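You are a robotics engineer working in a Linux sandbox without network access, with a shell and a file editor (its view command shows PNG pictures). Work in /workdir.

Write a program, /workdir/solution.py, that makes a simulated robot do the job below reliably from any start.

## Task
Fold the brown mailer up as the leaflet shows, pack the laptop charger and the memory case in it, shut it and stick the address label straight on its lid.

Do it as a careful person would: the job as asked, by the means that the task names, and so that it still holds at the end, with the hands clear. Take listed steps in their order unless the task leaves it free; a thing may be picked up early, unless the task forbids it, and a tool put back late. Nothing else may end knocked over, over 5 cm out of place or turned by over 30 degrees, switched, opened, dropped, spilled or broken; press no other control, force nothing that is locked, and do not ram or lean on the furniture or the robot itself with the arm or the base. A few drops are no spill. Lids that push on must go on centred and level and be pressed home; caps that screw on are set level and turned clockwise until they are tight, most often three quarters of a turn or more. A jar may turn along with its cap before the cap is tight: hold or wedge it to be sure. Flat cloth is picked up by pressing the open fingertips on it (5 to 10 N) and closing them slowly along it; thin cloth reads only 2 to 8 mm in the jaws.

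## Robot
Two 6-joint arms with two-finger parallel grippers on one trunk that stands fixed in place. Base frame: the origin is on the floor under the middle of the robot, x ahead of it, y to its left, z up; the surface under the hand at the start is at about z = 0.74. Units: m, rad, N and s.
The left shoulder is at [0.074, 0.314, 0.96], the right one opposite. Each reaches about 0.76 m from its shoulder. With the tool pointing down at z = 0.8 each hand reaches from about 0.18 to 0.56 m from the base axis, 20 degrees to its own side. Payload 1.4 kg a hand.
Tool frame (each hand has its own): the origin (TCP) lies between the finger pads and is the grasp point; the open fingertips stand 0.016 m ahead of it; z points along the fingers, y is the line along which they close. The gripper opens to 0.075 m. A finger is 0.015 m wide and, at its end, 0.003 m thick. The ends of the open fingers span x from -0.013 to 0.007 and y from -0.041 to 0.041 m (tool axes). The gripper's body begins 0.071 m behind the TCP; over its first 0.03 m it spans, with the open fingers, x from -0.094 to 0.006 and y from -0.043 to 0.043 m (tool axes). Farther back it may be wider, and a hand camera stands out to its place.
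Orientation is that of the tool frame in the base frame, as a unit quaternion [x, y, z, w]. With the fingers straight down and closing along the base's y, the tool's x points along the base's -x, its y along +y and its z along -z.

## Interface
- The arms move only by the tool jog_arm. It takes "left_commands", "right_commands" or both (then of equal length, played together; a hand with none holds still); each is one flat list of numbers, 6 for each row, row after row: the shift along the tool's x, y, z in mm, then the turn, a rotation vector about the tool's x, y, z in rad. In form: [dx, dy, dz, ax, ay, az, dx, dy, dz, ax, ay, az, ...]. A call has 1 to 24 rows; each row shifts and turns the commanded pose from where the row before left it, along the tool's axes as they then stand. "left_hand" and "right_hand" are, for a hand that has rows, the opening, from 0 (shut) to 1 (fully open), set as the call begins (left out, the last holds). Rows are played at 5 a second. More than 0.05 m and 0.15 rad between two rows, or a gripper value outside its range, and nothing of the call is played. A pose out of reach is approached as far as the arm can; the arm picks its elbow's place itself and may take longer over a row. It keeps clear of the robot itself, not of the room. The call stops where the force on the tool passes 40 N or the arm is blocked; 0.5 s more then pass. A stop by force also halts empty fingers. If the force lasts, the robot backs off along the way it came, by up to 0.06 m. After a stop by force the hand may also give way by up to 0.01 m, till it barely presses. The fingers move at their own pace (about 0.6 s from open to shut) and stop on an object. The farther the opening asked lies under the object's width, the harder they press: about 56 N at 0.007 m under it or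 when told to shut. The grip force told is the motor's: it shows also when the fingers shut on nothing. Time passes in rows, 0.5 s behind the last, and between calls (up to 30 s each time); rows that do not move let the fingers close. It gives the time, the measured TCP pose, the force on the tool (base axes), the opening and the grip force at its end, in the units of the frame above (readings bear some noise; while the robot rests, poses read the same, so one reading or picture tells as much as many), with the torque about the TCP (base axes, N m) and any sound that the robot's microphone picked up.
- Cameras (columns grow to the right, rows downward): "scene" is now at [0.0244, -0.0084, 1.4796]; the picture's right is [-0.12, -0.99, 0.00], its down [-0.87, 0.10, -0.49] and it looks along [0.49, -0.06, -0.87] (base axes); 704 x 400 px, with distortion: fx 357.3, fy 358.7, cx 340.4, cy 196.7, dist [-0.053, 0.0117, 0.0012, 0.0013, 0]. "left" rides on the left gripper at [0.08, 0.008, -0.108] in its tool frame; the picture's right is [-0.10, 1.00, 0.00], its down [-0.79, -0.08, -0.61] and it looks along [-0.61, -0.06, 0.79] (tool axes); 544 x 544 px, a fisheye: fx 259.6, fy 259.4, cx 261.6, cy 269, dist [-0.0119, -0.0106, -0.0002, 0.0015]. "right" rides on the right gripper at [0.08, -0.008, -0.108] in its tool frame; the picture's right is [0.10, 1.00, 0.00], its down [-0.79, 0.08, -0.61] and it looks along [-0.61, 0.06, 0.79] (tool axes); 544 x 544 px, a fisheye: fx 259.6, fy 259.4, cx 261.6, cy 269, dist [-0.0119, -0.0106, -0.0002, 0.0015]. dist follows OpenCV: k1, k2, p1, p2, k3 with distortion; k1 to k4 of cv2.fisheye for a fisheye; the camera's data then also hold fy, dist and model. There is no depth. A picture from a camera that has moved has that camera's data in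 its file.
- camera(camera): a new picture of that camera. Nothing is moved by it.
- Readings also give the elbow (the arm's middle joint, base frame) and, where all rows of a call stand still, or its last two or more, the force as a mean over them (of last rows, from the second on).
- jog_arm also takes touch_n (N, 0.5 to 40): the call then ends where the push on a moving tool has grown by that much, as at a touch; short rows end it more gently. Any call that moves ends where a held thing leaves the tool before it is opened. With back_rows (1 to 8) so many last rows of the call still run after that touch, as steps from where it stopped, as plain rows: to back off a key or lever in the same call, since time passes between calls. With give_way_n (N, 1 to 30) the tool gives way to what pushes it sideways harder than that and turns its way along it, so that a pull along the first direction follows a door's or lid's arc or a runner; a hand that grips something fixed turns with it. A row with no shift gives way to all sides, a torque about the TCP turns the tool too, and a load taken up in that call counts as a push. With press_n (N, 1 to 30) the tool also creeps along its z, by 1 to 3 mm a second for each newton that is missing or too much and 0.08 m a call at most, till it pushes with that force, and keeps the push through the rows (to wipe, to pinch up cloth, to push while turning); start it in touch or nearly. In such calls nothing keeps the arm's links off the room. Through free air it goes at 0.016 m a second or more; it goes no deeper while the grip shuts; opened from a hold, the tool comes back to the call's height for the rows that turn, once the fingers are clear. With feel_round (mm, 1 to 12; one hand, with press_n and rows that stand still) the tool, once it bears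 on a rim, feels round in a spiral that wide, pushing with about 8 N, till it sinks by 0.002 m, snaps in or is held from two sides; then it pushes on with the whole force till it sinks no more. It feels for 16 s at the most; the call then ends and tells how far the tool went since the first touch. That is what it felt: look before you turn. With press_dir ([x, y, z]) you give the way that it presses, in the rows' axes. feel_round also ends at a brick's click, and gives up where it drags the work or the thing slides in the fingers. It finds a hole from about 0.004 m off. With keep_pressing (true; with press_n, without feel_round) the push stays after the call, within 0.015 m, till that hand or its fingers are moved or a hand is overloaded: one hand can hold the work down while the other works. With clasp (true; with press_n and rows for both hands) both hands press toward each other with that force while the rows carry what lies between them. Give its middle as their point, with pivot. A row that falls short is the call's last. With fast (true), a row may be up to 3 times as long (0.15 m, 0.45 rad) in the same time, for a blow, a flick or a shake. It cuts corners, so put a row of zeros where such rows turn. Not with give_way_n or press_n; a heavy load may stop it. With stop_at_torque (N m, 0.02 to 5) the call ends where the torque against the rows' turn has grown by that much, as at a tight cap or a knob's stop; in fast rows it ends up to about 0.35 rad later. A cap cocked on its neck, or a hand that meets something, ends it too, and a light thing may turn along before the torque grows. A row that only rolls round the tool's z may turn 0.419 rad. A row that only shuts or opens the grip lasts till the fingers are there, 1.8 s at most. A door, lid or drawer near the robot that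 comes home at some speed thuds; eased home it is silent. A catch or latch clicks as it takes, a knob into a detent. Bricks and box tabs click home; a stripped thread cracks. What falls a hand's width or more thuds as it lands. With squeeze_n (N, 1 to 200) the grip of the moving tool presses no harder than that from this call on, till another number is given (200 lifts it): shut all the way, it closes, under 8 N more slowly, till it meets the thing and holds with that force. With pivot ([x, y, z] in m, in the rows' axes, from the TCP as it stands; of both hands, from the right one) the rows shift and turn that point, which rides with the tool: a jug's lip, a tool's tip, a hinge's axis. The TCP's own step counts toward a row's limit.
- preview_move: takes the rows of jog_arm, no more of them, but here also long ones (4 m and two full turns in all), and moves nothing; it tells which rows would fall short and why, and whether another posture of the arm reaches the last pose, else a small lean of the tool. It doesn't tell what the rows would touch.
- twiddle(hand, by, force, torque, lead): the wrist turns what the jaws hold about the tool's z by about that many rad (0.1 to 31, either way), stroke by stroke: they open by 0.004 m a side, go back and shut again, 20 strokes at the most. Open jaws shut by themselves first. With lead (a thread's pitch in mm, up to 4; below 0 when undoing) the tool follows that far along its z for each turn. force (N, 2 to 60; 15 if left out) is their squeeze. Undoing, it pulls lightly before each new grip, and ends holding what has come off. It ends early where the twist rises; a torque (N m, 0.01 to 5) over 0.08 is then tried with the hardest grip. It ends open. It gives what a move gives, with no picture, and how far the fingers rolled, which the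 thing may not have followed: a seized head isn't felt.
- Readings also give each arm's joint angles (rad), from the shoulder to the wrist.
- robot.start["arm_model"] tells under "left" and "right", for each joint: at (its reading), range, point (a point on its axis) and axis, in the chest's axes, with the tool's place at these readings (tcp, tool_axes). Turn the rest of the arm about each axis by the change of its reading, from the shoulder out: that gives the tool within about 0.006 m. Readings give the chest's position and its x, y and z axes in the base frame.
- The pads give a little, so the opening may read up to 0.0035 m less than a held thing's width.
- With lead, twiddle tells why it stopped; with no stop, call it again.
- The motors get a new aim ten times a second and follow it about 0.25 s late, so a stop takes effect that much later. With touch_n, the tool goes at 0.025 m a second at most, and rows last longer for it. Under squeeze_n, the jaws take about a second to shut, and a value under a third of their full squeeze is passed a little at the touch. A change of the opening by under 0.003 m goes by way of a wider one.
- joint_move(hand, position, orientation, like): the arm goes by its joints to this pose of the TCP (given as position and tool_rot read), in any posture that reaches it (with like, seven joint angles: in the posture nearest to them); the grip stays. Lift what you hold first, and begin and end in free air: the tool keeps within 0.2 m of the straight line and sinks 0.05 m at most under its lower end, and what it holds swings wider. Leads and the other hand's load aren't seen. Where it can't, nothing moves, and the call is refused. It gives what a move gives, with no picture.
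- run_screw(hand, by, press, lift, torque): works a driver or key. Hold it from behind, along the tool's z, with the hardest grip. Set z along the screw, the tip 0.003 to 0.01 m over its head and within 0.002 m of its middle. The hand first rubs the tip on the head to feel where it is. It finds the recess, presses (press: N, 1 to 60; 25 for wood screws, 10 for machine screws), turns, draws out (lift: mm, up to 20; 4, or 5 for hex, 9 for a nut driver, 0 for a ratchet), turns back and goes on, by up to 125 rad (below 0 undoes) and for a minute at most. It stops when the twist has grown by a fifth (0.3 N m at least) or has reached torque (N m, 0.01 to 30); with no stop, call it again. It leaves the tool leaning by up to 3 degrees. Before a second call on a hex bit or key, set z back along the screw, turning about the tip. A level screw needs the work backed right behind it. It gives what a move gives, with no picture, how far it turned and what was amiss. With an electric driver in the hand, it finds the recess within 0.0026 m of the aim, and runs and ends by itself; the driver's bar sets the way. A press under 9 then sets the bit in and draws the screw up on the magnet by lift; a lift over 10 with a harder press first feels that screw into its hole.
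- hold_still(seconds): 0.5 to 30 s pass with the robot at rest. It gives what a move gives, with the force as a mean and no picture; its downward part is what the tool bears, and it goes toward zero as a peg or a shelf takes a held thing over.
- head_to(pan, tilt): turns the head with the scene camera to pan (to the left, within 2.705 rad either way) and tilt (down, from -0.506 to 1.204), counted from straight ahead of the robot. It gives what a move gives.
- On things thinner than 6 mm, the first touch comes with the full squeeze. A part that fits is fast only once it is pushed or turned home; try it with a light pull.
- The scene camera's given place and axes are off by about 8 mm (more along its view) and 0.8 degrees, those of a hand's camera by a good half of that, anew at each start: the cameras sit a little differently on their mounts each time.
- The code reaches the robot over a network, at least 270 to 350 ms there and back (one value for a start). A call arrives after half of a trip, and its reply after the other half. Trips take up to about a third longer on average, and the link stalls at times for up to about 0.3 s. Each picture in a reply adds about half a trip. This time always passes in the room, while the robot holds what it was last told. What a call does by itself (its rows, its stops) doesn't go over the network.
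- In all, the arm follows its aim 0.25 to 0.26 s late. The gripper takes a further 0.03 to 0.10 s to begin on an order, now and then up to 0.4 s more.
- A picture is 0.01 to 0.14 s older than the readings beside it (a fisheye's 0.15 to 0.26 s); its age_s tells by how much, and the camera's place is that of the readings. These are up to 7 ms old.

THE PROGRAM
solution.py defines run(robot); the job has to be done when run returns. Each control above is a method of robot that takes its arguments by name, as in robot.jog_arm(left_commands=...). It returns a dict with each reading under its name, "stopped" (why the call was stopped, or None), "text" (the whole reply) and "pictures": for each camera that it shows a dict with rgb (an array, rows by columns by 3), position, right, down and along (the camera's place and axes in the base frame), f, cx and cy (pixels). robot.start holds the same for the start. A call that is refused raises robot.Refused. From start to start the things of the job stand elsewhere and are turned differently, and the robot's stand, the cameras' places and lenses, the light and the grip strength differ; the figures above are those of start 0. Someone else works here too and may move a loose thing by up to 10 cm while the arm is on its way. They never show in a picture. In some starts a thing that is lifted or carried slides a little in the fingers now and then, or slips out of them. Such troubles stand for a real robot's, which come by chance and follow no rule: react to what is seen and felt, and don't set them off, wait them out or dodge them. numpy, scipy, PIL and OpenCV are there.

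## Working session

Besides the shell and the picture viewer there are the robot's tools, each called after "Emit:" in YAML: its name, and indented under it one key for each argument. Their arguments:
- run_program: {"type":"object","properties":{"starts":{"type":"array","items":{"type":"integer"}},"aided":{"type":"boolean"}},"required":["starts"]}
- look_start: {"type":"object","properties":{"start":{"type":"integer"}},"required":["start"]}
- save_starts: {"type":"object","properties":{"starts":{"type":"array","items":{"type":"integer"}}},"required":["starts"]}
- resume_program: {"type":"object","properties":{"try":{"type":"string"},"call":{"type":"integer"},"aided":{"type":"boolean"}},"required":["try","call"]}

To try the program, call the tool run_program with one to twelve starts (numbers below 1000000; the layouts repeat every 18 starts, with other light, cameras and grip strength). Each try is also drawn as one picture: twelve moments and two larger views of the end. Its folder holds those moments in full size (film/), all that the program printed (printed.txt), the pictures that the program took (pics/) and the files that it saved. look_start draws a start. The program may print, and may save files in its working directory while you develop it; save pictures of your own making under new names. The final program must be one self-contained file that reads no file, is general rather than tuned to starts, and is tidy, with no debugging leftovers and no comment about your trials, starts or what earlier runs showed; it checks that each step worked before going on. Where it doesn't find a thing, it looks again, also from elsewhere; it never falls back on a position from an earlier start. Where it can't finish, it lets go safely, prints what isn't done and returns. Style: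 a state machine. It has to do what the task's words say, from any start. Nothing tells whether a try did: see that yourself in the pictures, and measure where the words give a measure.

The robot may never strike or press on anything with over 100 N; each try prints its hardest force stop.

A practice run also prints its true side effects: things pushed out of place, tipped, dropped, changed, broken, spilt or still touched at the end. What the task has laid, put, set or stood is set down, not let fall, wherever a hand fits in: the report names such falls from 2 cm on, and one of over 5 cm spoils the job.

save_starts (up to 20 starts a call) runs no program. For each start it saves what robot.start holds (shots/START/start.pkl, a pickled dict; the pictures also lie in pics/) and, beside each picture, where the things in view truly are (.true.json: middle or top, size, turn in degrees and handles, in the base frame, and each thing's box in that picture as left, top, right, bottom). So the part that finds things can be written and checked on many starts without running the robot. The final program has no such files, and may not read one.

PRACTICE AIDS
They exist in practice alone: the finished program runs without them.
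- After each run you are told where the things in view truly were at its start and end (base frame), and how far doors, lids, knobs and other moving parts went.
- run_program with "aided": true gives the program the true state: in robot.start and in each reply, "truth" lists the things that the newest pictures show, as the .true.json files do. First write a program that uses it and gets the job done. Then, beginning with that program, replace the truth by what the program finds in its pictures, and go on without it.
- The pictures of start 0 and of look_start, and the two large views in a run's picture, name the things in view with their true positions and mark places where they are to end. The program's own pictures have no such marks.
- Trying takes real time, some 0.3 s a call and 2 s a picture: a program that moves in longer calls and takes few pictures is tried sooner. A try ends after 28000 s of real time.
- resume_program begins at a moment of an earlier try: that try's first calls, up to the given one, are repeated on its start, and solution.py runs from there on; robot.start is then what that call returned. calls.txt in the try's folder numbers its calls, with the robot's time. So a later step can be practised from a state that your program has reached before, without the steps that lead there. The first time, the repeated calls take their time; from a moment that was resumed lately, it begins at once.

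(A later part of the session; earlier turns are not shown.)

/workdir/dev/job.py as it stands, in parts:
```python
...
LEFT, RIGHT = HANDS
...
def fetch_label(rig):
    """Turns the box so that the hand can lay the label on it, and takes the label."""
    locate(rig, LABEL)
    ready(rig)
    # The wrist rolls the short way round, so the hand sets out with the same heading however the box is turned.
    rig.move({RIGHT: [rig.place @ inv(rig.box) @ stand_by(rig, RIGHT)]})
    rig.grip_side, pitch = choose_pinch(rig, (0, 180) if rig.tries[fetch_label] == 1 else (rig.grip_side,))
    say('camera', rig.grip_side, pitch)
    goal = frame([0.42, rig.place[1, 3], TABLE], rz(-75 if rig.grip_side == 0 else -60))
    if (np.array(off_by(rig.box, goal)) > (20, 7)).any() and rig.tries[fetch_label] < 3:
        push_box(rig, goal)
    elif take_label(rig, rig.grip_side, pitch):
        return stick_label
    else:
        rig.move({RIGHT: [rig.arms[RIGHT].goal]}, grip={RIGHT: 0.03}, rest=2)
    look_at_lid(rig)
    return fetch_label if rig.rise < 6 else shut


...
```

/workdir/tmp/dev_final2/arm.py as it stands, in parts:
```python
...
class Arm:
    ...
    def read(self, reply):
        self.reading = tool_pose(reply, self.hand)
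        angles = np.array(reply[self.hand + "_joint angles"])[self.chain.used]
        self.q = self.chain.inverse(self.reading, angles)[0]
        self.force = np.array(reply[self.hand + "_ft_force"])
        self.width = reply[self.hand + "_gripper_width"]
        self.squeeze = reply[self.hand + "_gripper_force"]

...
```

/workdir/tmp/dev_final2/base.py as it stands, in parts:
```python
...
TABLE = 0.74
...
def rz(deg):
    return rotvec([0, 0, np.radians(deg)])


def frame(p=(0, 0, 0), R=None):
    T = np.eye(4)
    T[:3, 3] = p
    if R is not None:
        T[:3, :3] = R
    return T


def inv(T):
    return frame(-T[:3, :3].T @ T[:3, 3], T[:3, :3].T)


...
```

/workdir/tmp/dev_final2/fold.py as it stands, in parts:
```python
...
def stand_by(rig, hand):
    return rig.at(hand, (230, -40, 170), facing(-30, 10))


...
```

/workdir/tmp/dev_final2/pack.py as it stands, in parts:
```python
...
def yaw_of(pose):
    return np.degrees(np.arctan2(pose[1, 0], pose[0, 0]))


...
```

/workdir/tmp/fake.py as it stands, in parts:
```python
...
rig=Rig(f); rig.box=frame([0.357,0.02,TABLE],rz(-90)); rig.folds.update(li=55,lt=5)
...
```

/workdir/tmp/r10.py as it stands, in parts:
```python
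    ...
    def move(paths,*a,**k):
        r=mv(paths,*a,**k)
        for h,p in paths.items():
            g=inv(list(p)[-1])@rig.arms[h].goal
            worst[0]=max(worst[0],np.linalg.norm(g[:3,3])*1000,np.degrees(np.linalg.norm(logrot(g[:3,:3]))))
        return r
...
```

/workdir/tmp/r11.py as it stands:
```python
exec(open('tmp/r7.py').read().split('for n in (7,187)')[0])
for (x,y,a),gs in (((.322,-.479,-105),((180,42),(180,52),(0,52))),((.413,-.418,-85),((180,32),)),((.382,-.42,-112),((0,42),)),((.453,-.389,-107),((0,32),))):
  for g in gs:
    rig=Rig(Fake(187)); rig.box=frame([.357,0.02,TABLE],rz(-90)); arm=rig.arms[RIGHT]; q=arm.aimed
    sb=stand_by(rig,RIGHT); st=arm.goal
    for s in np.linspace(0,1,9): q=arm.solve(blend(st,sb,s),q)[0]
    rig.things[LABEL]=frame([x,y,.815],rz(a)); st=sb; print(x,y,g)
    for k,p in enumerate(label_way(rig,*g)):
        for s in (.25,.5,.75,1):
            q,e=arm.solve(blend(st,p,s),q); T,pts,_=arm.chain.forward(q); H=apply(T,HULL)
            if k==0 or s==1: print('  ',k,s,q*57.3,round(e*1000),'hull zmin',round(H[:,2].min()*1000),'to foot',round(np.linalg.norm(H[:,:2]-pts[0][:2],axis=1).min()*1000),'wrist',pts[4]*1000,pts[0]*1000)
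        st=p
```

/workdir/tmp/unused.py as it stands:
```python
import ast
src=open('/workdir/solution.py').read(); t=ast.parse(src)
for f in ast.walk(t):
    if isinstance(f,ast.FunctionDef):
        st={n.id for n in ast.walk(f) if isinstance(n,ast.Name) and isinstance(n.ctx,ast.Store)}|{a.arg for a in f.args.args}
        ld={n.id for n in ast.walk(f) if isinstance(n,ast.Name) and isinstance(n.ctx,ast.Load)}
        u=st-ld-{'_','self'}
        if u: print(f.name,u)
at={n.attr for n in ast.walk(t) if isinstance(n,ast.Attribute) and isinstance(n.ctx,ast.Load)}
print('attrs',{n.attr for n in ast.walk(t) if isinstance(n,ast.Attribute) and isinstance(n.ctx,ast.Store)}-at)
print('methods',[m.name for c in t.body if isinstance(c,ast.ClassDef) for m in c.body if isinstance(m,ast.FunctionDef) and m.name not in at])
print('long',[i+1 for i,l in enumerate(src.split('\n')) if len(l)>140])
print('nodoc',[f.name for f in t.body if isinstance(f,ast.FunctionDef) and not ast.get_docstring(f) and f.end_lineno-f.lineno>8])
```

```bash
cd /workdir; python3 - <<'E'
def sub(f,a,b):
    s=open(f).read(); assert s.count(a)==1,(f,a,s.count(a)); open(f,'w').write(s.replace(a,b))
sub('dev/job.py','''    rig.move({RIGHT: [rig.place @ inv(rig.box) @ stand_by(rig, RIGHT)]})
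''','''    rig.move({RIGHT: [stand_by(rig, RIGHT) @ frame(R=rz(yaw_of(inv(rig.place) @ rig.box)))]})
''')
s=open('tmp/r11.py').read()
s=s.replace("rig.box=frame([.357,0.02,TABLE],rz(-90))","rig.box=frame([.42,0.02,TABLE],rz(-60 if g[0] else -75))").replace("sb=stand_by(rig,RIGHT)","sb=stand_by(rig,RIGHT)@frame(R=rz(30 if g[0] else 15))").replace("if k==0 or s==1","if k==0").replace("print(x,y,g)","print(x,y,g,q*57.3,yaw_of(sb),yaw_of(stand_by(rig,RIGHT)))")
open('tmp/r11.py','w').write(s)
E
python3 final.py; python3 tmp/r11.py; (timeout 100 python3 tmp/r10.py a > tmp/oa.txt 2>&1 &  timeout 100 python3 tmp/r10.py b > tmp/ob.txt 2>&1; wait); cat tmp/oa.txt tmp/ob.txt | cut -c1-60; python3 tmp/names.py; python3 tmp/unused.py
```

```text
0.322 -0.479 (180, 42) [ 13.  52.  41.  86.  81. -47.] -120.37834812480449 -90.38125514247048
   0 0.25 [ -2.  25.  89.  57.  69. -22.] 0 hull zmin 968 to foot 254 wrist [ 489. -312. 1087.] [  60. -300.  919.]
   0 0.5 [-21.   3. 124.  32.  60.   3.] 0 hull zmin 941 to foot 161 wrist [ 366. -418. 1069.] [  60. -300.  919.]
   0 0.75 [-46. -12. 147.  17.  54.  24.] 0 hull zmin 916 to foot 99 wrist [ 234. -480. 1042.] [  60. -300.  919.]
   0 1 [-73. -19. 159.  10.  51.  43.] 0 hull zmin 901 to foot 98 wrist [ 121. -502. 1017.] [  60. -300.  919.]
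0.322 -0.479 (180, 52) [ 13.  52.  41.  86.  81. -47.] -120.37834812480449 -90.38125514247048
   0 0.25 [ -1.  27.  86.  60.  71. -20.] 0 hull zmin 971 to foot 258 wrist [ 496. -305. 1088.] [  60. -300.  919.]
   0 0.5 [-19.   5. 119.  38.  66.   5.] 0 hull zmin 949 to foot 168 wrist [ 383. -409. 1075.] [  60. -300.  919.]
   0 0.75 [-42. -10. 140.  26.  62.  26.] 0 hull zmin 929 to foot 112 wrist [ 258. -477. 1055.] [  60. -300.  919.]
   0 1 [-67. -18. 152.  21.  61.  45.] 0 hull zmin 917 to foot 115 wrist [ 147. -508. 1036.] [  60. -300.  919.]
0.322 -0.479 (0, 52) [ 13.  35.  71.  75.  80. -47.] -120.43854858674231 -105.3812551424705
   0 0.25 [  9.  13. 103.  56.  87. -54.] 0 hull zmin 983 to foot 262 wrist [ 431. -241. 1091.] [  60. -300.  919.]
   0 0.5 [  2.  -6. 129.  41.  92. -66.] 0 hull zmin 963 to foot 222 wrist [ 350. -290. 1081.] [  60. -300.  919.]
   0 0.75 [-12. -25. 149.  29.  90. -83.] 0 hull zmin 941 to foot 154 wrist [ 268. -346. 1065.] [  60. -300.  919.]
   0 1 [ -42.  -40.  163.   22.   74. -112.] 0 hull zmin 917 to foot 97 wrist [ 181. -410. 1041.] [  60. -300.  919.]
0.413 -0.418 (180, 32) [ 13.  52.  41.  86.  81. -47.] -120.37834812480449 -90.38125514247048
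   0 0.25 [ -1.  32.  79.  62.  66. -27.] 0 hull zmin 964 to foot 285 wrist [ 517. -309. 1083.] [  60. -300.  919.]
   0 0.5 [-18.  15. 111.  36.  53.  -5.] 0 hull zmin 934 to foot 207 wrist [ 422. -417. 1059.] [  60. -300.  919.]
   0 0.75 [-36.   4. 136.  11.  45.  21.] 0 hull zmin 905 to foot 152 wrist [ 311. -484. 1027.] [  60. -300.  919.]
   0 1 [-54.  -0. 155. -14.  43.  49.] 0 hull zmin 885 to foot 134 wrist [ 210. -507.  997.] [  60. -300.  919.]
0.382 -0.42 (0, 42) [ 13.  35.  71.  75.  80. -47.] -120.43854858674231 -105.3812551424705
   0 0.25 [ 12.  16. 101.  54.  90. -50.] 0 hull zmin 980 to foot 264 wrist [ 441. -217. 1091.] [  60. -300.  919.]
   0 0.5 [ 11.  -0. 125.  36.  99. -54.] 0 hull zmin 956 to foot 216 wrist [ 371. -241. 1078.] [  60. -300.  919.]
   0 0.75 [  8. -16. 147.  18. 105. -63.] 0 hull zmin 930 to foot 182 wrist [ 302. -268. 1055.] [  60. -300.  919.]
   0 1 [ -0. -31. 168.  -3. 106. -75.] 0 hull zmin 901 to foot 148 wrist [ 235. -301. 1025.] [  60. -300.  919.]
0.453 -0.389 (0, 32) [ 13.  35.  71.  75.  80. -47.] -120.43854858674231 -105.3812551424705
   0 0.25 [ 13.  18.  99.  52.  91. -50.] 0 hull zmin 977 to foot 276 wrist [ 449. -209. 1091.] [  60. -300.  919.]
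   0 0.5 [ 13.   4. 123.  29. 100. -56.] 0 hull zmin 949 to foot 238 wrist [ 387. -226. 1074.] [  60. -300.  919.]
   0 0.75 [ 11.  -7. 146.   2. 108. -65.] 0 hull zmin 918 to foot 211 wrist [ 328. -248. 1045.] [  60. -300.  919.]
   0 1 [  6.  -7. 166. -36. 109. -77.] 0 hull zmin 885 to foot 198 wrist [ 272. -278. 1004.] [  60. -300.  919.]
7 [(180, 42), (180, 42)] 5.3 5.3 -59.99999999999999 [   4.  
7 [(0, 52), (0, 52)] 0.0 0.0 -75.0 [-31. -11. 166. -15.  83.
7 [(180, 42), (180, 42)] 4.5 4.5 -59.99999999999999 [   3.  
7 [(180, 42), (180, 42)] 6.4 6.4 -59.99999999999999 [   3.  
12 [(180, 32), (180, 32)] 6.0 6.0 -59.99999999999999 [-44.  
12 [(180, 32), (180, 32)] 5.6 5.6 -59.99999999999999 [-45.  
1 [(180, 32), (180, 32)] 5.6 5.6 -59.99999999999999 [-32.  3
3 [(0, 32), (0, 32)] 0.0 0.0 -75.0 [  6.  21. 157. -52. 118.
5 [(180, 32), (180, 32)] 4.7 4.7 -59.99999999999999 [-32.  3
7 [(180, 42), (180, 42)] 3.8 3.8 -59.99999999999999 [   3.  
9 [(0, 42), (0, 42)] 0.0 0.0 -75.0 [  5.   7. 160. -34. 107.
11 [(0, 32), (0, 32)] 0.0 0.0 -75.0 [ -6.  30. 144. -51. 102
13 [(180, 32), (180, 32)] 4.9 4.9 -59.99999999999999 [-23.  
15 [(180, 32), (180, 32)] 4.8 4.8 -59.99999999999999 [-47.  
17 [(180, 32), (180, 32)] 3.8 3.8 -59.99999999999999 [-36.  
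7 [(180, 42), (180, 42)] 3.9 3.9 -59.99999999999999 [   4.  
7 [(180, 42), (180, 42)] 4.9 4.9 -59.99999999999999 [   3.  
7 [(180, 42), (180, 42)] 3.5 3.5 -59.99999999999999 [   4.  
7 [(180, 42), (180, 42)] 3.9 3.9 -59.99999999999999 [   3.  
12 [(180, 32), (180, 32)] 5.0 5.0 -59.99999999999999 [-45.  
12 [(180, 32), (180, 32)] 4.0 4.0 -59.99999999999999 [-46.  
0 [(0, 32), (0, 32)] 0.0 0.0 -75.0 [ -5.  31. 136. -44.  81.
2 [(0, 32), (0, 32)] 0.0 0.0 -75.0 [  9.  21. 158. -52. 110.
4 [(0, 42), (0, 42)] 0.0 0.0 -75.0 [ -4.   2. 165. -34. 102.
6 [(0, 32), (0, 32)] 0.0 0.0 -75.0 [ 31.  27. 134. -16. 139.
8 [(180, 32), (180, 32)] 4.2 4.2 -59.99999999999999 [-42.  4
10 [(0, 32), (0, 32)] 0.0 0.0 -75.0 [  7.  25. 150. -53.  80
12 [(180, 32), (180, 32)] 5.3 5.3 -59.99999999999999 [-46.  
14 [(0, 32), (0, 32)] 0.0 0.0 -75.0 [  2.  21. 163. -58. 102
16 [(0, 32), (0, 32)] 0.0 0.0 -75.0 [  4.  20. 163. -60.  85
unused ['run']
attrs set()
methods ['__init__', '__init__', '__init__', '__init__', '__init__']
long [1187, 1217, 1233, 1237, 1238, 1241, 1374, 1530]
nodoc []
```

```bash
cd /workdir; cp solution.py tmp/final3.py; python3 -c "import ast;ast.parse(open('solution.py').read())"; grep -nE "say\(|show\(|open\(|truth" solution.py | head
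```

```text
(no output)
```

Emit:
run_program:
  starts: [223,227,216,217,220,221,224,225,228,229,231,233]

```text
start 223: the program ran to its end; ended at 1136 s after 493 calls; force stops 0; side effects: none; picture: runs/081_start223/film.png
truly, at the start (base frame, m): brown mailer middle [0.314, -0.12, 0.741], turned -119.0 degrees; laptop charger middle [0.405, 0.26, 0.751], turned 109.0 degrees; brown mailer inside top [0.317, -0.122, 0.743], turned -119.0 degrees; memory case middle [0.301, 0.26, 0.748], turned 20.0 degrees; address label middle [0.322, -0.479, 0.815], turned -105.0 degrees; brown mailer left front ear middle [0.293, 0.031, 0.741], turned to -0.0 degrees (shut 90.0, open 0.0); brown mailer left inner wall middle [0.41, 0.054, 0.741], turned to 0.0 degrees (shut 90.0, open 0.0); brown mailer left wall top middle [0.393, 0.024, 0.741], turned to 0.0 degrees (shut 90.0, open 0.0); brown mailer left outer wall middle [0.376, -0.007, 0.741], turned to 0.0 degrees (shut 90.0, open 0.0); brown mailer front wall middle [0.232, -0.075, 0.741], turned to 0.0 degrees (shut 90.0, open 0.0); brown mailer left back ear middle [0.453, -0.058, 0.741], turned to 0.0 degrees (shut 90.0, open 0.0); brown mailer right outer wall middle [0.251, -0.234, 0.741], turned to 0.0 degrees (shut 90.0, open 0.0); brown mailer right wall top middle [0.234, -0.265, 0.741], turned to 0.0 degrees (shut 90.0, open 0.0); brown mailer right front ear middle [0.174, -0.183, 0.741], turned to -0.0 degrees (shut 90.0, open 0.0); brown mailer right back ear middle [0.335, -0.272, 0.741], turned to 0.0 degrees (shut 90.0, open 0.0); brown mailer back wall middle [0.395, -0.165, 0.741], turned to -0.0 degrees (shut 90.0, open 0.0)
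truly, at the end (base frame, m): memory case middle [0.414, 0.001, 0.751], turned -59.0 degrees; address label middle [0.433, 0.02, 0.804], turned -63.0 degrees; label feeder middle [0.347, -0.486, 0.777], turned -105.0 degrees; red plug middle [0.219, 0.415, 0.745], turned -90.0 degrees; red lead middle [0.37, 0.415, 0.743]; yellow plug middle [0.218, 0.525, 0.746], turned -90.0 degrees; yellow lead middle [0.37, 0.525, 0.743]; orange plug middle [0.22, 0.58, 0.744], turned -90.0 degrees; orange lead middle [0.37, 0.578, 0.743]; red plug middle [0.522, 0.415, 0.745], turned -90.0 degrees; new keyboard middle [0.36, -0.665, 0.751], turned 0.0 degrees; yellow plug middle [0.522, 0.525, 0.746], turned -90.0 degrees; brown mailer left wall top middle [0.38, 0.121, 0.805], turned to 80.7 degrees (shut 90.0, open 0.0); orange plug middle [0.52, 0.58, 0.744], turned -90.0 degrees; brown mailer left outer wall middle [0.379, 0.124, 0.773], turned to 89.6 degrees (shut 90.0, open 0.0); brown mailer left inner wall middle [0.382, 0.118, 0.775], turned to 98.5 degrees (shut 90.0, open 0.0)
truly, parts that move: brown mailer left front ear turns from 90 (shut) to 0 (open) degrees: -0 at the start, -3.6 to 155.6 on the way, 89.5 at the end; brown mailer left inner wall turns from 90 (shut) to 0 (open) degrees: 0 at the start, 0 to 122.5 on the way, 98.5 at the end; brown mailer left wall top turns from 90 (shut) to 0 (open) degrees: 0 at the start, -1.9 to 82.4 on the way, 80.7 at the end; brown mailer left outer wall turns from 90 (shut) to 0 (open) degrees: 0 at the start, -0.2 to 91.8 on the way, 89.6 at the end; brown mailer front wall turns from 90 (shut) to 0 (open) degrees: 0 at the start, 0 to 136.3 on the way, 84 at the end; brown mailer left back ear turns from 90 (shut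) to 0 (open) degrees: 0 at the start, -10.2 to 152.5 on the way, 89.6 at the end; brown mailer right outer wall turns from 90 (shut) to 0 (open) degrees: 0 at the start, -0.2 to 90.9 on the way, 89.7 at the end; brown mailer right wall top turns from 90 (shut) to 0 (open) degrees: 0 at the start, -0.3 to 80.8 on the way, 78.1 at the end
    0 s: finding the things
    4 s: calibrating the hands
  115 s: laying the items ready
  136 s: laying the items ready
  160 s: laying the items ready
  164 s: creasing the side strips
  219 s: creasing the side strips
  235 s: creasing the side strips
  252 s: creasing the side strips
  252 s: creasing the left wing
  272 s: creasing the left wing
  272 s: creasing the front wall
  311 s: creasing the front wall
  331 s: creasing the front wall
  331 s: raising the back wall
  394 s: raising the back wall
  394 s: raising the front wall
  455 s: raising the front wall
  455 s: turning the ears in
  514 s: turning the ears in
  514 s: rolling the side walls
  586 s: turning the ears in
  627 s: turning the ears in
  627 s: rolling the side walls
  682 s: turning the ears in
  682 s: packing the charger and the memory case
  727 s: packing the charger and the memory case
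  752 s: packing the charger and the memory case
  756 s: folding the lid's wings
  818 s: folding the lid's wings
  885 s: folding the lid's wings
  885 s: folding the tuck flap
  927 s: folding the tuck flap
  927 s: shutting the lid
  979 s: shutting the lid
  979 s: taking the label
  998 s: taking the label
 1030 s: sticking the label on
 1067 s: rubbing the label down
The mailer is folded, packed, shut and labelled.

start 227: the program ran to its end; ended at 1080 s after 472 calls; force stops 1, the hardest at 40 N; side effects: none; picture: runs/081_start227/film.png
truly, at the start (base frame, m): brown mailer middle [0.386, -0.082, 0.741], turned -67.0 degrees; laptop charger middle [0.465, 0.315, 0.751], turned 36.0 degrees; brown mailer inside top [0.389, -0.08, 0.743], turned -67.0 degrees; memory case middle [0.604, 0.167, 0.748], turned 61.0 degrees; address label middle [0.528, -0.433, 0.815], turned -108.0 degrees; brown mailer left inner wall middle [0.307, 0.101, 0.741], turned to 0.0 degrees (shut 90.0, open 0.0); brown mailer left wall top middle [0.321, 0.07, 0.741], turned to 0.0 degrees (shut 90.0, open 0.0); brown mailer right front ear middle [0.349, -0.23, 0.741], turned to -0.0 degrees (shut 90.0, open 0.0); brown mailer left outer wall middle [0.334, 0.038, 0.741], turned to 0.0 degrees (shut 90.0, open 0.0); brown mailer left back ear middle [0.422, 0.067, 0.741], turned to 0.0 degrees (shut 90.0, open 0.0); brown mailer right outer wall middle [0.437, -0.201, 0.741], turned to 0.0 degrees (shut 90.0, open 0.0); brown mailer front wall middle [0.3, -0.118, 0.741], turned to 0.0 degrees (shut 90.0, open 0.0); brown mailer right wall top middle [0.45, -0.233, 0.741], turned to 0.0 degrees (shut 90.0, open 0.0); brown mailer left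 front ear middle [0.253, -0.005, 0.741], turned to -0.0 degrees (shut 90.0, open 0.0); brown mailer right inner wall middle [0.464, -0.265, 0.741], turned to 0.0 degrees (shut 90.0, open 0.0); brown mailer left lid wing middle [0.512, 0.093, 0.741], turned to 0.0 degrees (shut 90.0, open 0.0)
truly, at the end (base frame, m): brown mailer middle [0.429, 0.024, 0.741], turned -75.0 degrees; laptop charger middle [0.434, 0.049, 0.754], turned -76.0 degrees; memory case middle [0.402, -0.013, 0.751], turned 103.0 degrees; address label middle [0.441, 0.01, 0.804], turned -75.0 degrees; red plug middle [0.319, 0.415, 0.745], turned -90.0 degrees; yellow plug middle [0.318, 0.525, 0.746], turned -90.0 degrees; orange plug middle [0.32, 0.58, 0.744], turned -90.0 degrees; red lead middle [0.47, 0.415, 0.743]; yellow lead middle [0.47, 0.525, 0.743]; orange lead middle [0.47, 0.578, 0.743]; label feeder middle [0.553, -0.441, 0.777], turned -108.0 degrees; brown mailer left wall top middle [0.405, 0.117, 0.805], turned to 80.1 degrees (shut 90.0, open 0.0); brown mailer left outer wall middle [0.404, 0.12, 0.773], turned to 89.6 degrees (shut 90.0, open 0.0); brown mailer left inner wall middle [0.406, 0.113, 0.775], turned to 99.2 degrees (shut 90.0, open 0.0); new keyboard middle [0.46, -0.665, 0.751], turned 0.0 degrees; brown mailer left lid wing middle [0.407, 0.108, 0.779], turned to 92.8 degrees (shut 90.0, open 0.0)
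truly, parts that move: brown mailer left inner wall turns from 90 (shut) to 0 (open) degrees: 0 at the start, 0 to 122.5 on the way, 99.2 at the end; brown mailer left wall top turns from 90 (shut) to 0 (open) degrees: 0 at the start, 0 to 81.5 on the way, 80.1 at the end; brown mailer right front ear turns from 90 (shut) to 0 (open) degrees: -0 at the start, -2.9 to 164.7 on the way, 89.8 at the end; brown mailer left outer wall turns from 90 (shut) to 0 (open) degrees: 0 at the start, -0.2 to 92.7 on the way, 89.6 at the end; brown mailer left back ear turns from 90 (shut) to 0 (open) degrees: 0 at the start, -10.7 to 146.7 on the way, 89.6 at the end; brown mailer right outer wall turns from 90 (shut) to 0 (open) degrees: 0 at the start, -0.2 to 90.5 on the way, 89.6 at the end; brown mailer front wall turns from 90 (shut) to 0 (open) degrees: 0 at the start, 0 to 135.9 on the way, 83.7 at the end; brown mailer right wall top turns from 90 (shut) to 0 (open) degrees: 0 at the start, 0 to 84.8 on the way, 79.7 at the end
    0 s: finding the things
    4 s: calibrating the hands
   92 s: laying the items ready
  116 s: laying the items ready
  140 s: laying the items ready
  144 s: creasing the side strips
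  180 s: creasing the side strips
  196 s: creasing the side strips
  196 s: creasing the left wing
  216 s: creasing the left wing
  216 s: creasing the front wall
  255 s: creasing the front wall
  274 s: creasing the front wall
  294 s: creasing the front wall
  294 s: raising the back wall
  356 s: raising the back wall
  356 s: raising the front wall
  417 s: raising the front wall
  417 s: turning the ears in
  476 s: turning the ears in
  476 s: rolling the side walls
  551 s: turning the ears in
  610 s: turning the ears in
  610 s: rolling the side walls
  659 s: turning the ears in
  659 s: packing the charger and the memory case
  684 s: packing the charger and the memory case
  709 s: packing the charger and the memory case
  713 s: folding the lid's wings
  775 s: folding the lid's wings
  841 s: folding the lid's wings
  841 s: folding the tuck flap
  882 s: folding the tuck flap
  882 s: shutting the lid
  934 s: shutting the lid
  934 s: taking the label
  952 s: taking the label
  980 s: sticking the label on
 1012 s: rubbing the label down
The mailer is folded, packed, shut and labelled.

start 216: the program ran to its end; ended at 1095 s after 475 calls; force stops 0; side effects: none; picture: runs/081_start216/film.png
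truly, at the start (base frame, m): brown mailer middle [0.357, 0.085, 0.741], turned -102.0 degrees; laptop charger middle [0.408, 0.353, 0.751], turned -169.0 degrees; brown mailer inside top [0.361, 0.084, 0.743], turned -102.0 degrees; memory case middle [0.593, 0.279, 0.748], turned -109.0 degrees; address label middle [0.578, -0.356, 0.815], turned -89.0 degrees; yellow plug middle [0.268, 0.625, 0.746], turned -90.0 degrees; brown mailer right front ear middle [0.241, -0.015, 0.741], turned to -0.0 degrees (shut 90.0, open 0.0); red plug middle [0.269, 0.515, 0.745], turned -90.0 degrees; brown mailer right wall top middle [0.322, -0.076, 0.741], turned to 0.0 degrees (shut 90.0, open 0.0); brown mailer right outer wall middle [0.329, -0.042, 0.741], turned to 0.0 degrees (shut 90.0, open 0.0); brown mailer right inner wall middle [0.314, -0.109, 0.741], turned to 0.0 degrees (shut 90.0, open 0.0); orange plug middle [0.27, 0.68, 0.744], turned -90.0 degrees; yellow lead middle [0.42, 0.625, 0.743]; brown mailer front wall middle [0.266, 0.105, 0.741], turned to 0.0 degrees (shut 90.0, open 0.0); brown mailer right back ear middle [0.42, -0.054, 0.741], turned to 0.0 degrees (shut 90.0, open 0.0); red lead middle [0.42, 0.515, 0.743]
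truly, at the end (base frame, m): brown mailer middle [0.43, 0.02, 0.741], turned -76.0 degrees; laptop charger middle [0.442, 0.045, 0.754], turned 105.0 degrees; brown mailer inside top [0.434, 0.021, 0.743], turned -76.0 degrees; memory case middle [0.409, -0.013, 0.751], turned -76.0 degrees; address label middle [0.436, 0.004, 0.804], turned -76.0 degrees; red plug middle [0.269, 0.515, 0.745], turned -90.0 degrees; red lead middle [0.42, 0.515, 0.743]; new keyboard middle [0.41, -0.565, 0.751], turned 0.0 degrees; yellow plug middle [0.268, 0.625, 0.746], turned -90.0 degrees; yellow lead middle [0.42, 0.625, 0.743]; orange plug middle [0.27, 0.68, 0.744], turned -90.0 degrees; brown mailer left wall top middle [0.407, 0.112, 0.805], turned to 80.2 degrees (shut 90.0, open 0.0); retaining cap middle [0.431, -0.696, 0.767], turned -90.0 degrees; orange lead middle [0.42, 0.678, 0.743]; label feeder middle [0.603, -0.356, 0.777], turned -89.0 degrees; brown mailer left outer wall middle [0.406, 0.115, 0.773], turned to 89.6 degrees (shut 90.0, open 0.0)
truly, parts that move: brown mailer right front ear turns from 90 (shut) to 0 (open) degrees: -0 at the start, -4.4 to 160.5 on the way, 89.5 at the end; brown mailer right wall top turns from 90 (shut) to 0 (open) degrees: 0 at the start, -1.3 to 80.3 on the way, 78.1 at the end; brown mailer right outer wall turns from 90 (shut) to 0 (open) degrees: 0 at the start, -0.1 to 90.4 on the way, 89.7 at the end; brown mailer right inner wall turns from 90 (shut) to 0 (open) degrees: 0 at the start, 0 to 131.4 on the way, 101.1 at the end; brown mailer front wall turns from 90 (shut) to 0 (open) degrees: 0 at the start, 0 to 136.8 on the way, 83.8 at the end; brown mailer right back ear turns from 90 (shut) to 0 (open) degrees: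 0 at the start, -1.9 to 157.1 on the way, 89.6 at the end; brown mailer left inner wall turns from 90 (shut) to 0 (open) degrees: 0 at the start, 0 to 124.2 on the way, 99 at the end; brown mailer left front ear turns from 90 (shut) to 0 (open) degrees: -0 at the start, -4.4 to 159.9 on the way, 89.5 at the end
    0 s: finding the things
    5 s: calibrating the hands
   93 s: laying the items ready
  116 s: laying the items ready
  140 s: laying the items ready
  145 s: creasing the side strips
  161 s: creasing the side strips
  178 s: creasing the side strips
  178 s: creasing the left wing
  198 s: creasing the left wing
  237 s: creasing the left wing
  237 s: creasing the front wall
  276 s: creasing the front wall
  296 s: creasing the front wall
  296 s: raising the back wall
  358 s: raising the back wall
  358 s: raising the front wall
  419 s: raising the front wall
  419 s: turning the ears in
  479 s: turning the ears in
  479 s: rolling the side walls
  546 s: turning the ears in
  587 s: turning the ears in
  587 s: rolling the side walls
  648 s: turning the ears in
  648 s: packing the charger and the memory case
  692 s: packing the charger and the memory case
  718 s: packing the charger and the memory case
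  722 s: folding the lid's wings
  785 s: folding the lid's wings
  852 s: folding the lid's wings
  852 s: folding the tuck flap
  894 s: folding the tuck flap
  894 s: shutting the lid
  946 s: shutting the lid
  946 s: taking the label
  965 s: taking the label
  993 s: sticking the label on
 1026 s: rubbing the label down
The mailer is folded, packed, shut and labelled.

start 217: the program ran to its end; ended at 1086 s after 457 calls; force stops 0; side effects: none; picture: runs/081_start217/film.png
truly, at the start (base frame, m): brown mailer middle [0.348, -0.062, 0.741], turned -86.0 degrees; laptop charger middle [0.444, 0.372, 0.751], turned -114.0 degrees; brown mailer inside top [0.352, -0.062, 0.743], turned -86.0 degrees; memory case middle [0.437, 0.191, 0.748], turned -78.0 degrees; address label middle [0.531, -0.383, 0.815], turned -54.0 degrees; brown mailer front wall middle [0.256, -0.069, 0.741], turned to 0.0 degrees (shut 90.0, open 0.0); brown mailer right outer wall middle [0.358, -0.192, 0.741], turned to 0.0 degrees (shut 90.0, open 0.0); brown mailer right front ear middle [0.266, -0.191, 0.741], turned to -0.0 degrees (shut 90.0, open 0.0); brown mailer right wall top middle [0.36, -0.226, 0.741], turned to 0.0 degrees (shut 90.0, open 0.0); brown mailer left inner wall middle [0.334, 0.137, 0.741], turned to 0.0 degrees (shut 90.0, open 0.0); brown mailer left wall top middle [0.336, 0.102, 0.741], turned to 0.0 degrees (shut 90.0, open 0.0); brown mailer back wall middle [0.441, -0.055, 0.741], turned to -0.0 degrees (shut 90.0, open 0.0); brown mailer right back ear middle [0.449, -0.177, 0.741], turned to 0.0 degrees (shut 90.0, open 0.0); brown mailer left outer wall middle [0.339, 0.068, 0.741], turned to 0.0 degrees (shut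 90.0, open 0.0); brown mailer right inner wall middle [0.363, -0.261, 0.741], turned to 0.0 degrees (shut 90.0, open 0.0); brown mailer left front ear middle [0.248, 0.053, 0.741], turned to -0.0 degrees (shut 90.0, open 0.0)
truly, at the end (base frame, m): brown mailer middle [0.445, 0.014, 0.741], turned -62.0 degrees; laptop charger middle [0.45, 0.041, 0.754], turned 119.0 degrees; brown mailer inside top [0.448, 0.016, 0.743], turned -62.0 degrees; memory case middle [0.435, -0.025, 0.751], turned -62.0 degrees; address label middle [0.459, 0.0, 0.804], turned -62.0 degrees; red plug middle [0.319, 0.465, 0.745], turned -90.0 degrees; yellow plug middle [0.318, 0.575, 0.746], turned -90.0 degrees; red lead middle [0.47, 0.465, 0.743]; orange plug middle [0.32, 0.63, 0.744], turned -90.0 degrees; yellow lead middle [0.47, 0.575, 0.743]; label feeder middle [0.552, -0.367, 0.777], turned -54.0 degrees; new keyboard middle [0.46, -0.615, 0.751], turned 0.0 degrees; orange lead middle [0.47, 0.628, 0.743]; brown mailer left wall top middle [0.401, 0.098, 0.805], turned to 77.9 degrees (shut 90.0, open 0.0); brown mailer left outer wall middle [0.399, 0.101, 0.773], turned to 89.6 degrees (shut 90.0, open 0.0); brown mailer left back ear middle [0.432, 0.114, 0.773], turned to 89.5 degrees (shut 90.0, open 0.0)
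truly, parts that move: brown mailer front wall turns from 90 (shut) to 0 (open) degrees: 0 at the start, 0 to 139.6 on the way, 84 at the end; brown mailer right outer wall turns from 90 (shut) to 0 (open) degrees: 0 at the start, -0.2 to 90.5 on the way, 89.6 at the end; brown mailer right front ear turns from 90 (shut) to 0 (open) degrees: -0 at the start, -9.9 to 160.2 on the way, 89.5 at the end; brown mailer right wall top turns from 90 (shut) to 0 (open) degrees: 0 at the start, -1.2 to 85.3 on the way, 80.4 at the end; brown mailer left inner wall turns from 90 (shut) to 0 (open) degrees: 0 at the start, 0 to 123.8 on the way, 99.9 at the end; brown mailer left wall top turns from 90 (shut) to 0 (open) degrees: 0 at the start, -1.9 to 81.2 on the way, 77.9 at the end; brown mailer back wall turns from 90 (shut) to 0 (open) degrees: -0 at the start, -0.1 to 140.5 on the way, 87.8 at the end; brown mailer right back ear turns from 90 (shut) to 0 (open) degrees: 0 at the start, -1 to 161.6 on the way, 89.6 at the end
    0 s: finding the things
    4 s: calibrating the hands
   75 s: laying the items ready
  103 s: laying the items ready
  126 s: laying the items ready
  130 s: creasing the side strips
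  167 s: creasing the side strips
  185 s: creasing the side strips
  185 s: creasing the left wing
  205 s: creasing the left wing
  205 s: creasing the front wall
  246 s: creasing the front wall
  266 s: creasing the front wall
  266 s: raising the back wall
  329 s: raising the back wall
  329 s: raising the front wall
  393 s: raising the front wall
  393 s: turning the ears in
  454 s: turning the ears in
  454 s: rolling the side walls
  525 s: turning the ears in
  567 s: turning the ears in
  567 s: rolling the side walls
  638 s: turning the ears in
  638 s: packing the charger and the memory case
  665 s: packing the charger and the memory case
  691 s: packing the charger and the memory case
  696 s: folding the lid's wings
  760 s: folding the lid's wings
  829 s: folding the lid's wings
  829 s: folding the tuck flap
  872 s: folding the tuck flap
  872 s: shutting the lid
  925 s: shutting the lid
  925 s: taking the label
  945 s: taking the label
  976 s: sticking the label on
 1014 s: rubbing the label down
The mailer is folded, packed, shut and labelled.

start 220: the program ran to its end; ended at 1073 s after 471 calls; force stops 0; side effects: none; picture: runs/081_start220/film.png
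truly, at the start (base frame, m): brown mailer middle [0.29, -0.079, 0.741], turned -70.0 degrees; laptop charger middle [0.298, 0.228, 0.751], turned 104.0 degrees; brown mailer inside top [0.294, -0.078, 0.743], turned -70.0 degrees; memory case middle [0.454, 0.22, 0.748], turned -92.0 degrees; address label middle [0.382, -0.42, 0.815], turned -112.0 degrees; brown mailer right outer wall middle [0.335, -0.201, 0.741], turned to 0.0 degrees (shut 90.0, open 0.0); brown mailer right wall top middle [0.347, -0.234, 0.741], turned to 0.0 degrees (shut 90.0, open 0.0); brown mailer right inner wall middle [0.359, -0.266, 0.741], turned to 0.0 degrees (shut 90.0, open 0.0); brown mailer right back ear middle [0.419, -0.162, 0.741], turned to 0.0 degrees (shut 90.0, open 0.0); brown mailer right front ear middle [0.247, -0.226, 0.741], turned to -0.0 degrees (shut 90.0, open 0.0); brown mailer left wall top middle [0.233, 0.076, 0.741], turned to 0.0 degrees (shut 90.0, open 0.0); brown mailer left outer wall middle [0.245, 0.043, 0.741], turned to 0.0 degrees (shut 90.0, open 0.0); brown mailer left inner wall middle [0.221, 0.108, 0.741], turned to 0.0 degrees (shut 90.0, open 0.0); brown mailer left back ear middle [0.334, 0.068, 0.741], turned to 0.0 degrees (shut 90.0, open 0.0); brown mailer back wall middle [0.378, -0.047, 0.741], turned to -0.0 degrees (shut 90.0, open 0.0); brown mailer front wall middle [0.203, -0.111, 0.741], turned to 0.0 degrees (shut 90.0, open 0.0)
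truly, at the end (base frame, m): brown mailer middle [0.43, 0.022, 0.741], turned -77.0 degrees; laptop charger middle [0.445, 0.047, 0.754], turned 103.0 degrees; brown mailer inside top [0.434, 0.022, 0.743], turned -77.0 degrees; memory case middle [0.413, -0.013, 0.751], turned 104.0 degrees; address label middle [0.435, 0.006, 0.804], turned -77.0 degrees; label feeder middle [0.406, -0.43, 0.777], turned -112.0 degrees; red plug middle [0.219, 0.415, 0.745], turned -90.0 degrees; red lead middle [0.37, 0.415, 0.743]; yellow plug middle [0.218, 0.525, 0.746], turned -90.0 degrees; yellow lead middle [0.37, 0.525, 0.743]; orange plug middle [0.22, 0.58, 0.744], turned -90.0 degrees; orange lead middle [0.37, 0.578, 0.743]; red plug middle [0.522, 0.415, 0.745], turned -90.0 degrees; new keyboard middle [0.36, -0.665, 0.751], turned 0.0 degrees; yellow plug middle [0.522, 0.525, 0.746], turned -90.0 degrees; brown mailer left wall top middle [0.408, 0.114, 0.805], turned to 80.6 degrees (shut 90.0, open 0.0)
truly, parts that move: brown mailer right outer wall turns from 90 (shut) to 0 (open) degrees: 0 at the start, -0.1 to 91 on the way, 89.7 at the end; brown mailer right wall top turns from 90 (shut) to 0 (open) degrees: 0 at the start, -2 to 80.2 on the way, 78.2 at the end; brown mailer right inner wall turns from 90 (shut) to 0 (open) degrees: 0 at the start, -0.1 to 135.5 on the way, 101 at the end; brown mailer right back ear turns from 90 (shut) to 0 (open) degrees: 0 at the start, -0.8 to 161.2 on the way, 89.6 at the end; brown mailer right front ear turns from 90 (shut) to 0 (open) degrees: -0 at the start, -11.8 to 162.9 on the way, 89.5 at the end; brown mailer left wall top turns from 90 (shut) to 0 (open) degrees: 0 at the start, -2 to 82.3 on the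 way, 80.6 at the end; brown mailer left outer wall turns from 90 (shut) to 0 (open) degrees: 0 at the start, -0.1 to 90.6 on the way, 89.6 at the end; brown mailer left inner wall turns from 90 (shut) to 0 (open) degrees: 0 at the start, 0 to 125.6 on the way, 98.6 at the end
    0 s: finding the things
    4 s: calibrating the hands
   92 s: laying the items ready
  112 s: laying the items ready
  141 s: laying the items ready
  145 s: creasing the side strips
  180 s: creasing the side strips
  197 s: creasing the side strips
  197 s: creasing the left wing
  216 s: creasing the left wing
  236 s: creasing the left wing
  236 s: creasing the front wall
  276 s: creasing the front wall
  315 s: creasing the front wall
  315 s: raising the back wall
  377 s: raising the back wall
  377 s: raising the front wall
  438 s: raising the front wall
  438 s: turning the ears in
  497 s: turning the ears in
  497 s: rolling the side walls
  557 s: turning the ears in
  596 s: turning the ears in
  596 s: rolling the side walls
  655 s: turning the ears in
  655 s: packing the charger and the memory case
  680 s: packing the charger and the memory case
  705 s: packing the charger and the memory case
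  709 s: folding the lid's wings
  771 s: folding the lid's wings
  836 s: folding the lid's wings
  836 s: folding the tuck flap
  876 s: folding the tuck flap
  876 s: shutting the lid
  929 s: shutting the lid
  929 s: taking the label
  947 s: taking the label
  972 s: sticking the label on
 1004 s: rubbing the label down
The mailer is folded, packed, shut and labelled.

start 221: the program ran to its end; ended at 1127 s after 468 calls; force stops 0; side effects: none; picture: runs/081_start221/film.png
truly, at the start (base frame, m): brown mailer middle [0.313, 0.056, 0.741], turned -111.0 degrees; laptop charger middle [0.483, 0.305, 0.751], turned 129.0 degrees; brown mailer inside top [0.316, 0.055, 0.743], turned -111.0 degrees; memory case middle [0.296, 0.442, 0.748], turned 133.0 degrees; address label middle [0.527, -0.374, 0.815], turned -65.0 degrees; brown mailer right outer wall middle [0.266, -0.065, 0.741], turned to 0.0 degrees (shut 90.0, open 0.0); brown mailer right wall top middle [0.253, -0.098, 0.741], turned to 0.0 degrees (shut 90.0, open 0.0); brown mailer left inner wall middle [0.384, 0.242, 0.741], turned to 0.0 degrees (shut 90.0, open 0.0); brown mailer left wall top middle [0.372, 0.21, 0.741], turned to 0.0 degrees (shut 90.0, open 0.0); brown mailer left outer wall middle [0.359, 0.178, 0.741], turned to 0.0 degrees (shut 90.0, open 0.0); brown mailer right inner wall middle [0.241, -0.13, 0.741], turned to 0.0 degrees (shut 90.0, open 0.0); brown mailer left front ear middle [0.271, 0.203, 0.741], turned to -0.0 degrees (shut 90.0, open 0.0); brown mailer right back ear middle [0.354, -0.091, 0.741], turned to 0.0 degrees (shut 90.0, open 0.0); brown mailer right front ear middle [0.183, -0.025, 0.741], turned to -0.0 degrees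 (shut 90.0, open 0.0); brown mailer back wall middle [0.4, 0.023, 0.741], turned to -0.0 degrees (shut 90.0, open 0.0); brown mailer front wall middle [0.226, 0.089, 0.741], turned to 0.0 degrees (shut 90.0, open 0.0)
truly, at the end (base frame, m): memory case middle [0.434, -0.026, 0.751], turned 115.0 degrees; address label middle [0.459, 0.001, 0.804], turned -64.0 degrees; red plug middle [0.269, 0.515, 0.745], turned -90.0 degrees; red lead middle [0.42, 0.515, 0.743]; new keyboard middle [0.41, -0.565, 0.751], turned 0.0 degrees; yellow plug middle [0.268, 0.625, 0.746], turned -90.0 degrees; label feeder middle [0.551, -0.363, 0.777], turned -65.0 degrees; yellow lead middle [0.42, 0.625, 0.743]; orange plug middle [0.27, 0.68, 0.744], turned -90.0 degrees; retaining cap middle [0.431, -0.696, 0.767], turned -90.0 degrees; orange lead middle [0.42, 0.678, 0.743]; brown mailer left wall top middle [0.403, 0.099, 0.805], turned to 78.7 degrees (shut 90.0, open 0.0); red plug middle [0.572, 0.515, 0.745], turned -90.0 degrees; brown mailer left outer wall middle [0.402, 0.102, 0.773], turned to 89.6 degrees (shut 90.0, open 0.0); brown mailer left inner wall middle [0.405, 0.096, 0.775], turned to 100.6 degrees (shut 90.0, open 0.0); brown mailer left lid wing middle [0.415, 0.094, 0.778], turned to 93.9 degrees (shut 90.0, open 0.0)
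truly, parts that move: brown mailer right outer wall turns from 90 (shut) to 0 (open) degrees: 0 at the start, -0.2 to 90.6 on the way, 89.7 at the end; brown mailer right wall top turns from 90 (shut) to 0 (open) degrees: 0 at the start, -0.6 to 80.7 on the way, 76.2 at the end; brown mailer left inner wall turns from 90 (shut) to 0 (open) degrees: 0 at the start, -0.1 to 123.1 on the way, 100.6 at the end; brown mailer left wall top turns from 90 (shut) to 0 (open) degrees: 0 at the start, -0.2 to 80.6 on the way, 78.7 at the end; brown mailer left outer wall turns from 90 (shut) to 0 (open) degrees: 0 at the start, -0.2 to 92.7 on the way, 89.6 at the end; brown mailer right inner wall turns from 90 (shut) to 0 (open) degrees: 0 at the start, 0 to 131.7 on the way, 103 at the end; brown mailer left front ear turns from 90 (shut) to 0 (open) degrees: -0 at the start, -2.9 to 156.2 on the way, 89.6 at the end; brown mailer right back ear turns from 90 (shut) to 0 (open) degrees: 0 at the start, -0.8 to 157 on the way, 89.6 at the end
    0 s: finding the things
    5 s: calibrating the hands
   97 s: laying the items ready
  120 s: laying the items ready
  143 s: laying the items ready
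  147 s: creasing the side strips
  164 s: creasing the side strips
  182 s: creasing the side strips
  182 s: creasing the left wing
  203 s: creasing the left wing
  203 s: creasing the front wall
  244 s: creasing the front wall
  265 s: creasing the front wall
  286 s: creasing the front wall
  286 s: raising the back wall
  350 s: raising the back wall
  350 s: raising the front wall
  413 s: raising the front wall
  413 s: turning the ears in
  475 s: turning the ears in
  475 s: rolling the side walls
  559 s: turning the ears in
  602 s: turning the ears in
  602 s: rolling the side walls
  666 s: turning the ears in
  666 s: packing the charger and the memory case
  693 s: packing the charger and the memory case
  720 s: packing the charger and the memory case
  725 s: folding the lid's wings
  791 s: folding the lid's wings
  860 s: folding the lid's wings
  860 s: folding the tuck flap
  903 s: folding the tuck flap
  903 s: shutting the lid
  963 s: shutting the lid
  963 s: taking the label
  984 s: taking the label
 1016 s: sticking the label on
 1054 s: rubbing the label down
The mailer is folded, packed, shut and labelled.

start 224: the program ran to its end; ended at 1208 s after 518 calls; force stops 0; side effects: none; picture: runs/081_start224/film.png
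truly, at the start (base frame, m): brown mailer middle [0.374, -0.097, 0.741], turned -117.0 degrees; laptop charger middle [0.419, 0.242, 0.751], turned -92.0 degrees; brown mailer inside top [0.377, -0.099, 0.743], turned -117.0 degrees; memory case middle [0.614, 0.098, 0.748], turned -122.0 degrees; address label middle [0.533, -0.454, 0.815], turned -59.0 degrees; brown mailer left front ear middle [0.348, 0.054, 0.741], turned to -0.0 degrees (shut 90.0, open 0.0); brown mailer right front ear middle [0.236, -0.164, 0.741], turned to -0.0 degrees (shut 90.0, open 0.0); brown mailer right outer wall middle [0.314, -0.212, 0.741], turned to 0.0 degrees (shut 90.0, open 0.0); brown mailer front wall middle [0.291, -0.054, 0.741], turned to 0.0 degrees (shut 90.0, open 0.0); brown mailer right wall top middle [0.299, -0.243, 0.741], turned to 0.0 degrees (shut 90.0, open 0.0); brown mailer right inner wall middle [0.283, -0.274, 0.741], turned to 0.0 degrees (shut 90.0, open 0.0); brown mailer left outer wall middle [0.433, 0.019, 0.741], turned to 0.0 degrees (shut 90.0, open 0.0); brown mailer right back ear middle [0.4, -0.247, 0.741], turned to 0.0 degrees (shut 90.0, open 0.0); brown mailer left wall top middle [0.449, 0.05, 0.741], turned to 0.0 degrees (shut 90.0, open 0.0); brown mailer back wall middle [0.457, -0.139, 0.741], turned to -0.0 degrees (shut 90.0, open 0.0); brown mailer left inner wall middle [0.464, 0.081, 0.741], turned to 0.0 degrees (shut 90.0, open 0.0)
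truly, at the end (base frame, m): brown mailer middle [0.424, 0.031, 0.741], turned -65.0 degrees; laptop charger middle [0.434, 0.057, 0.754], turned 116.0 degrees; memory case middle [0.415, -0.006, 0.751], turned -63.0 degrees; address label middle [0.431, 0.017, 0.804], turned -64.0 degrees; red plug middle [0.319, 0.415, 0.745], turned -90.0 degrees; yellow plug middle [0.318, 0.525, 0.746], turned -90.0 degrees; orange plug middle [0.32, 0.58, 0.744], turned -90.0 degrees; red lead middle [0.47, 0.415, 0.743]; yellow lead middle [0.47, 0.525, 0.743]; label feeder middle [0.555, -0.441, 0.777], turned -59.0 degrees; orange lead middle [0.47, 0.578, 0.743]; brown mailer left wall top middle [0.384, 0.118, 0.805], turned to 86.0 degrees (shut 90.0, open 0.0); brown mailer left outer wall middle [0.383, 0.121, 0.773], turned to 89.6 degrees (shut 90.0, open 0.0); brown mailer left back ear middle [0.414, 0.132, 0.771], turned to 89.6 degrees (shut 90.0, open 0.0); brown mailer left inner wall middle [0.386, 0.114, 0.774], turned to 93.3 degrees (shut 90.0, open 0.0); brown mailer left lid wing middle [0.389, 0.109, 0.779], turned to 94.8 degrees (shut 90.0, open 0.0)
truly, parts that move: brown mailer left front ear turns from 90 (shut) to 0 (open) degrees: -0 at the start, -10.2 to 156.6 on the way, 89.5 at the end; brown mailer right front ear turns from 90 (shut) to 0 (open) degrees: -0 at the start, -10.2 to 163.9 on the way, 89.5 at the end; brown mailer right outer wall turns from 90 (shut) to 0 (open) degrees: 0 at the start, -0.2 to 90.5 on the way, 89.6 at the end; brown mailer front wall turns from 90 (shut) to 0 (open) degrees: 0 at the start, 0 to 139.7 on the way, 84.2 at the end; brown mailer right wall top turns from 90 (shut) to 0 (open) degrees: 0 at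 the start, -1.3 to 83.8 on the way, 81 at the end; brown mailer right inner wall turns from 90 (shut) to 0 (open) degrees: 0 at the start, 0 to 131.9 on the way, 98.2 at the end; brown mailer left outer wall turns from 90 (shut) to 0 (open) degrees: 0 at the start, -0.2 to 91.2 on the way, 89.6 at the end; brown mailer right back ear turns from 90 (shut) to 0 (open) degrees: 0 at the start, -0.9 to 155.4 on the way, 89.6 at the end
    0 s: finding the things
    5 s: calibrating the hands
  116 s: laying the items ready
  144 s: laying the items ready
  162 s: laying the items ready
  186 s: laying the items ready
  190 s: creasing the side strips
  246 s: creasing the side strips
  264 s: creasing the side strips
  264 s: creasing the left wing
  284 s: creasing the left wing
  284 s: creasing the front wall
  323 s: creasing the front wall
  344 s: creasing the front wall
  364 s: creasing the front wall
  364 s: raising the back wall
  427 s: raising the back wall
  427 s: raising the front wall
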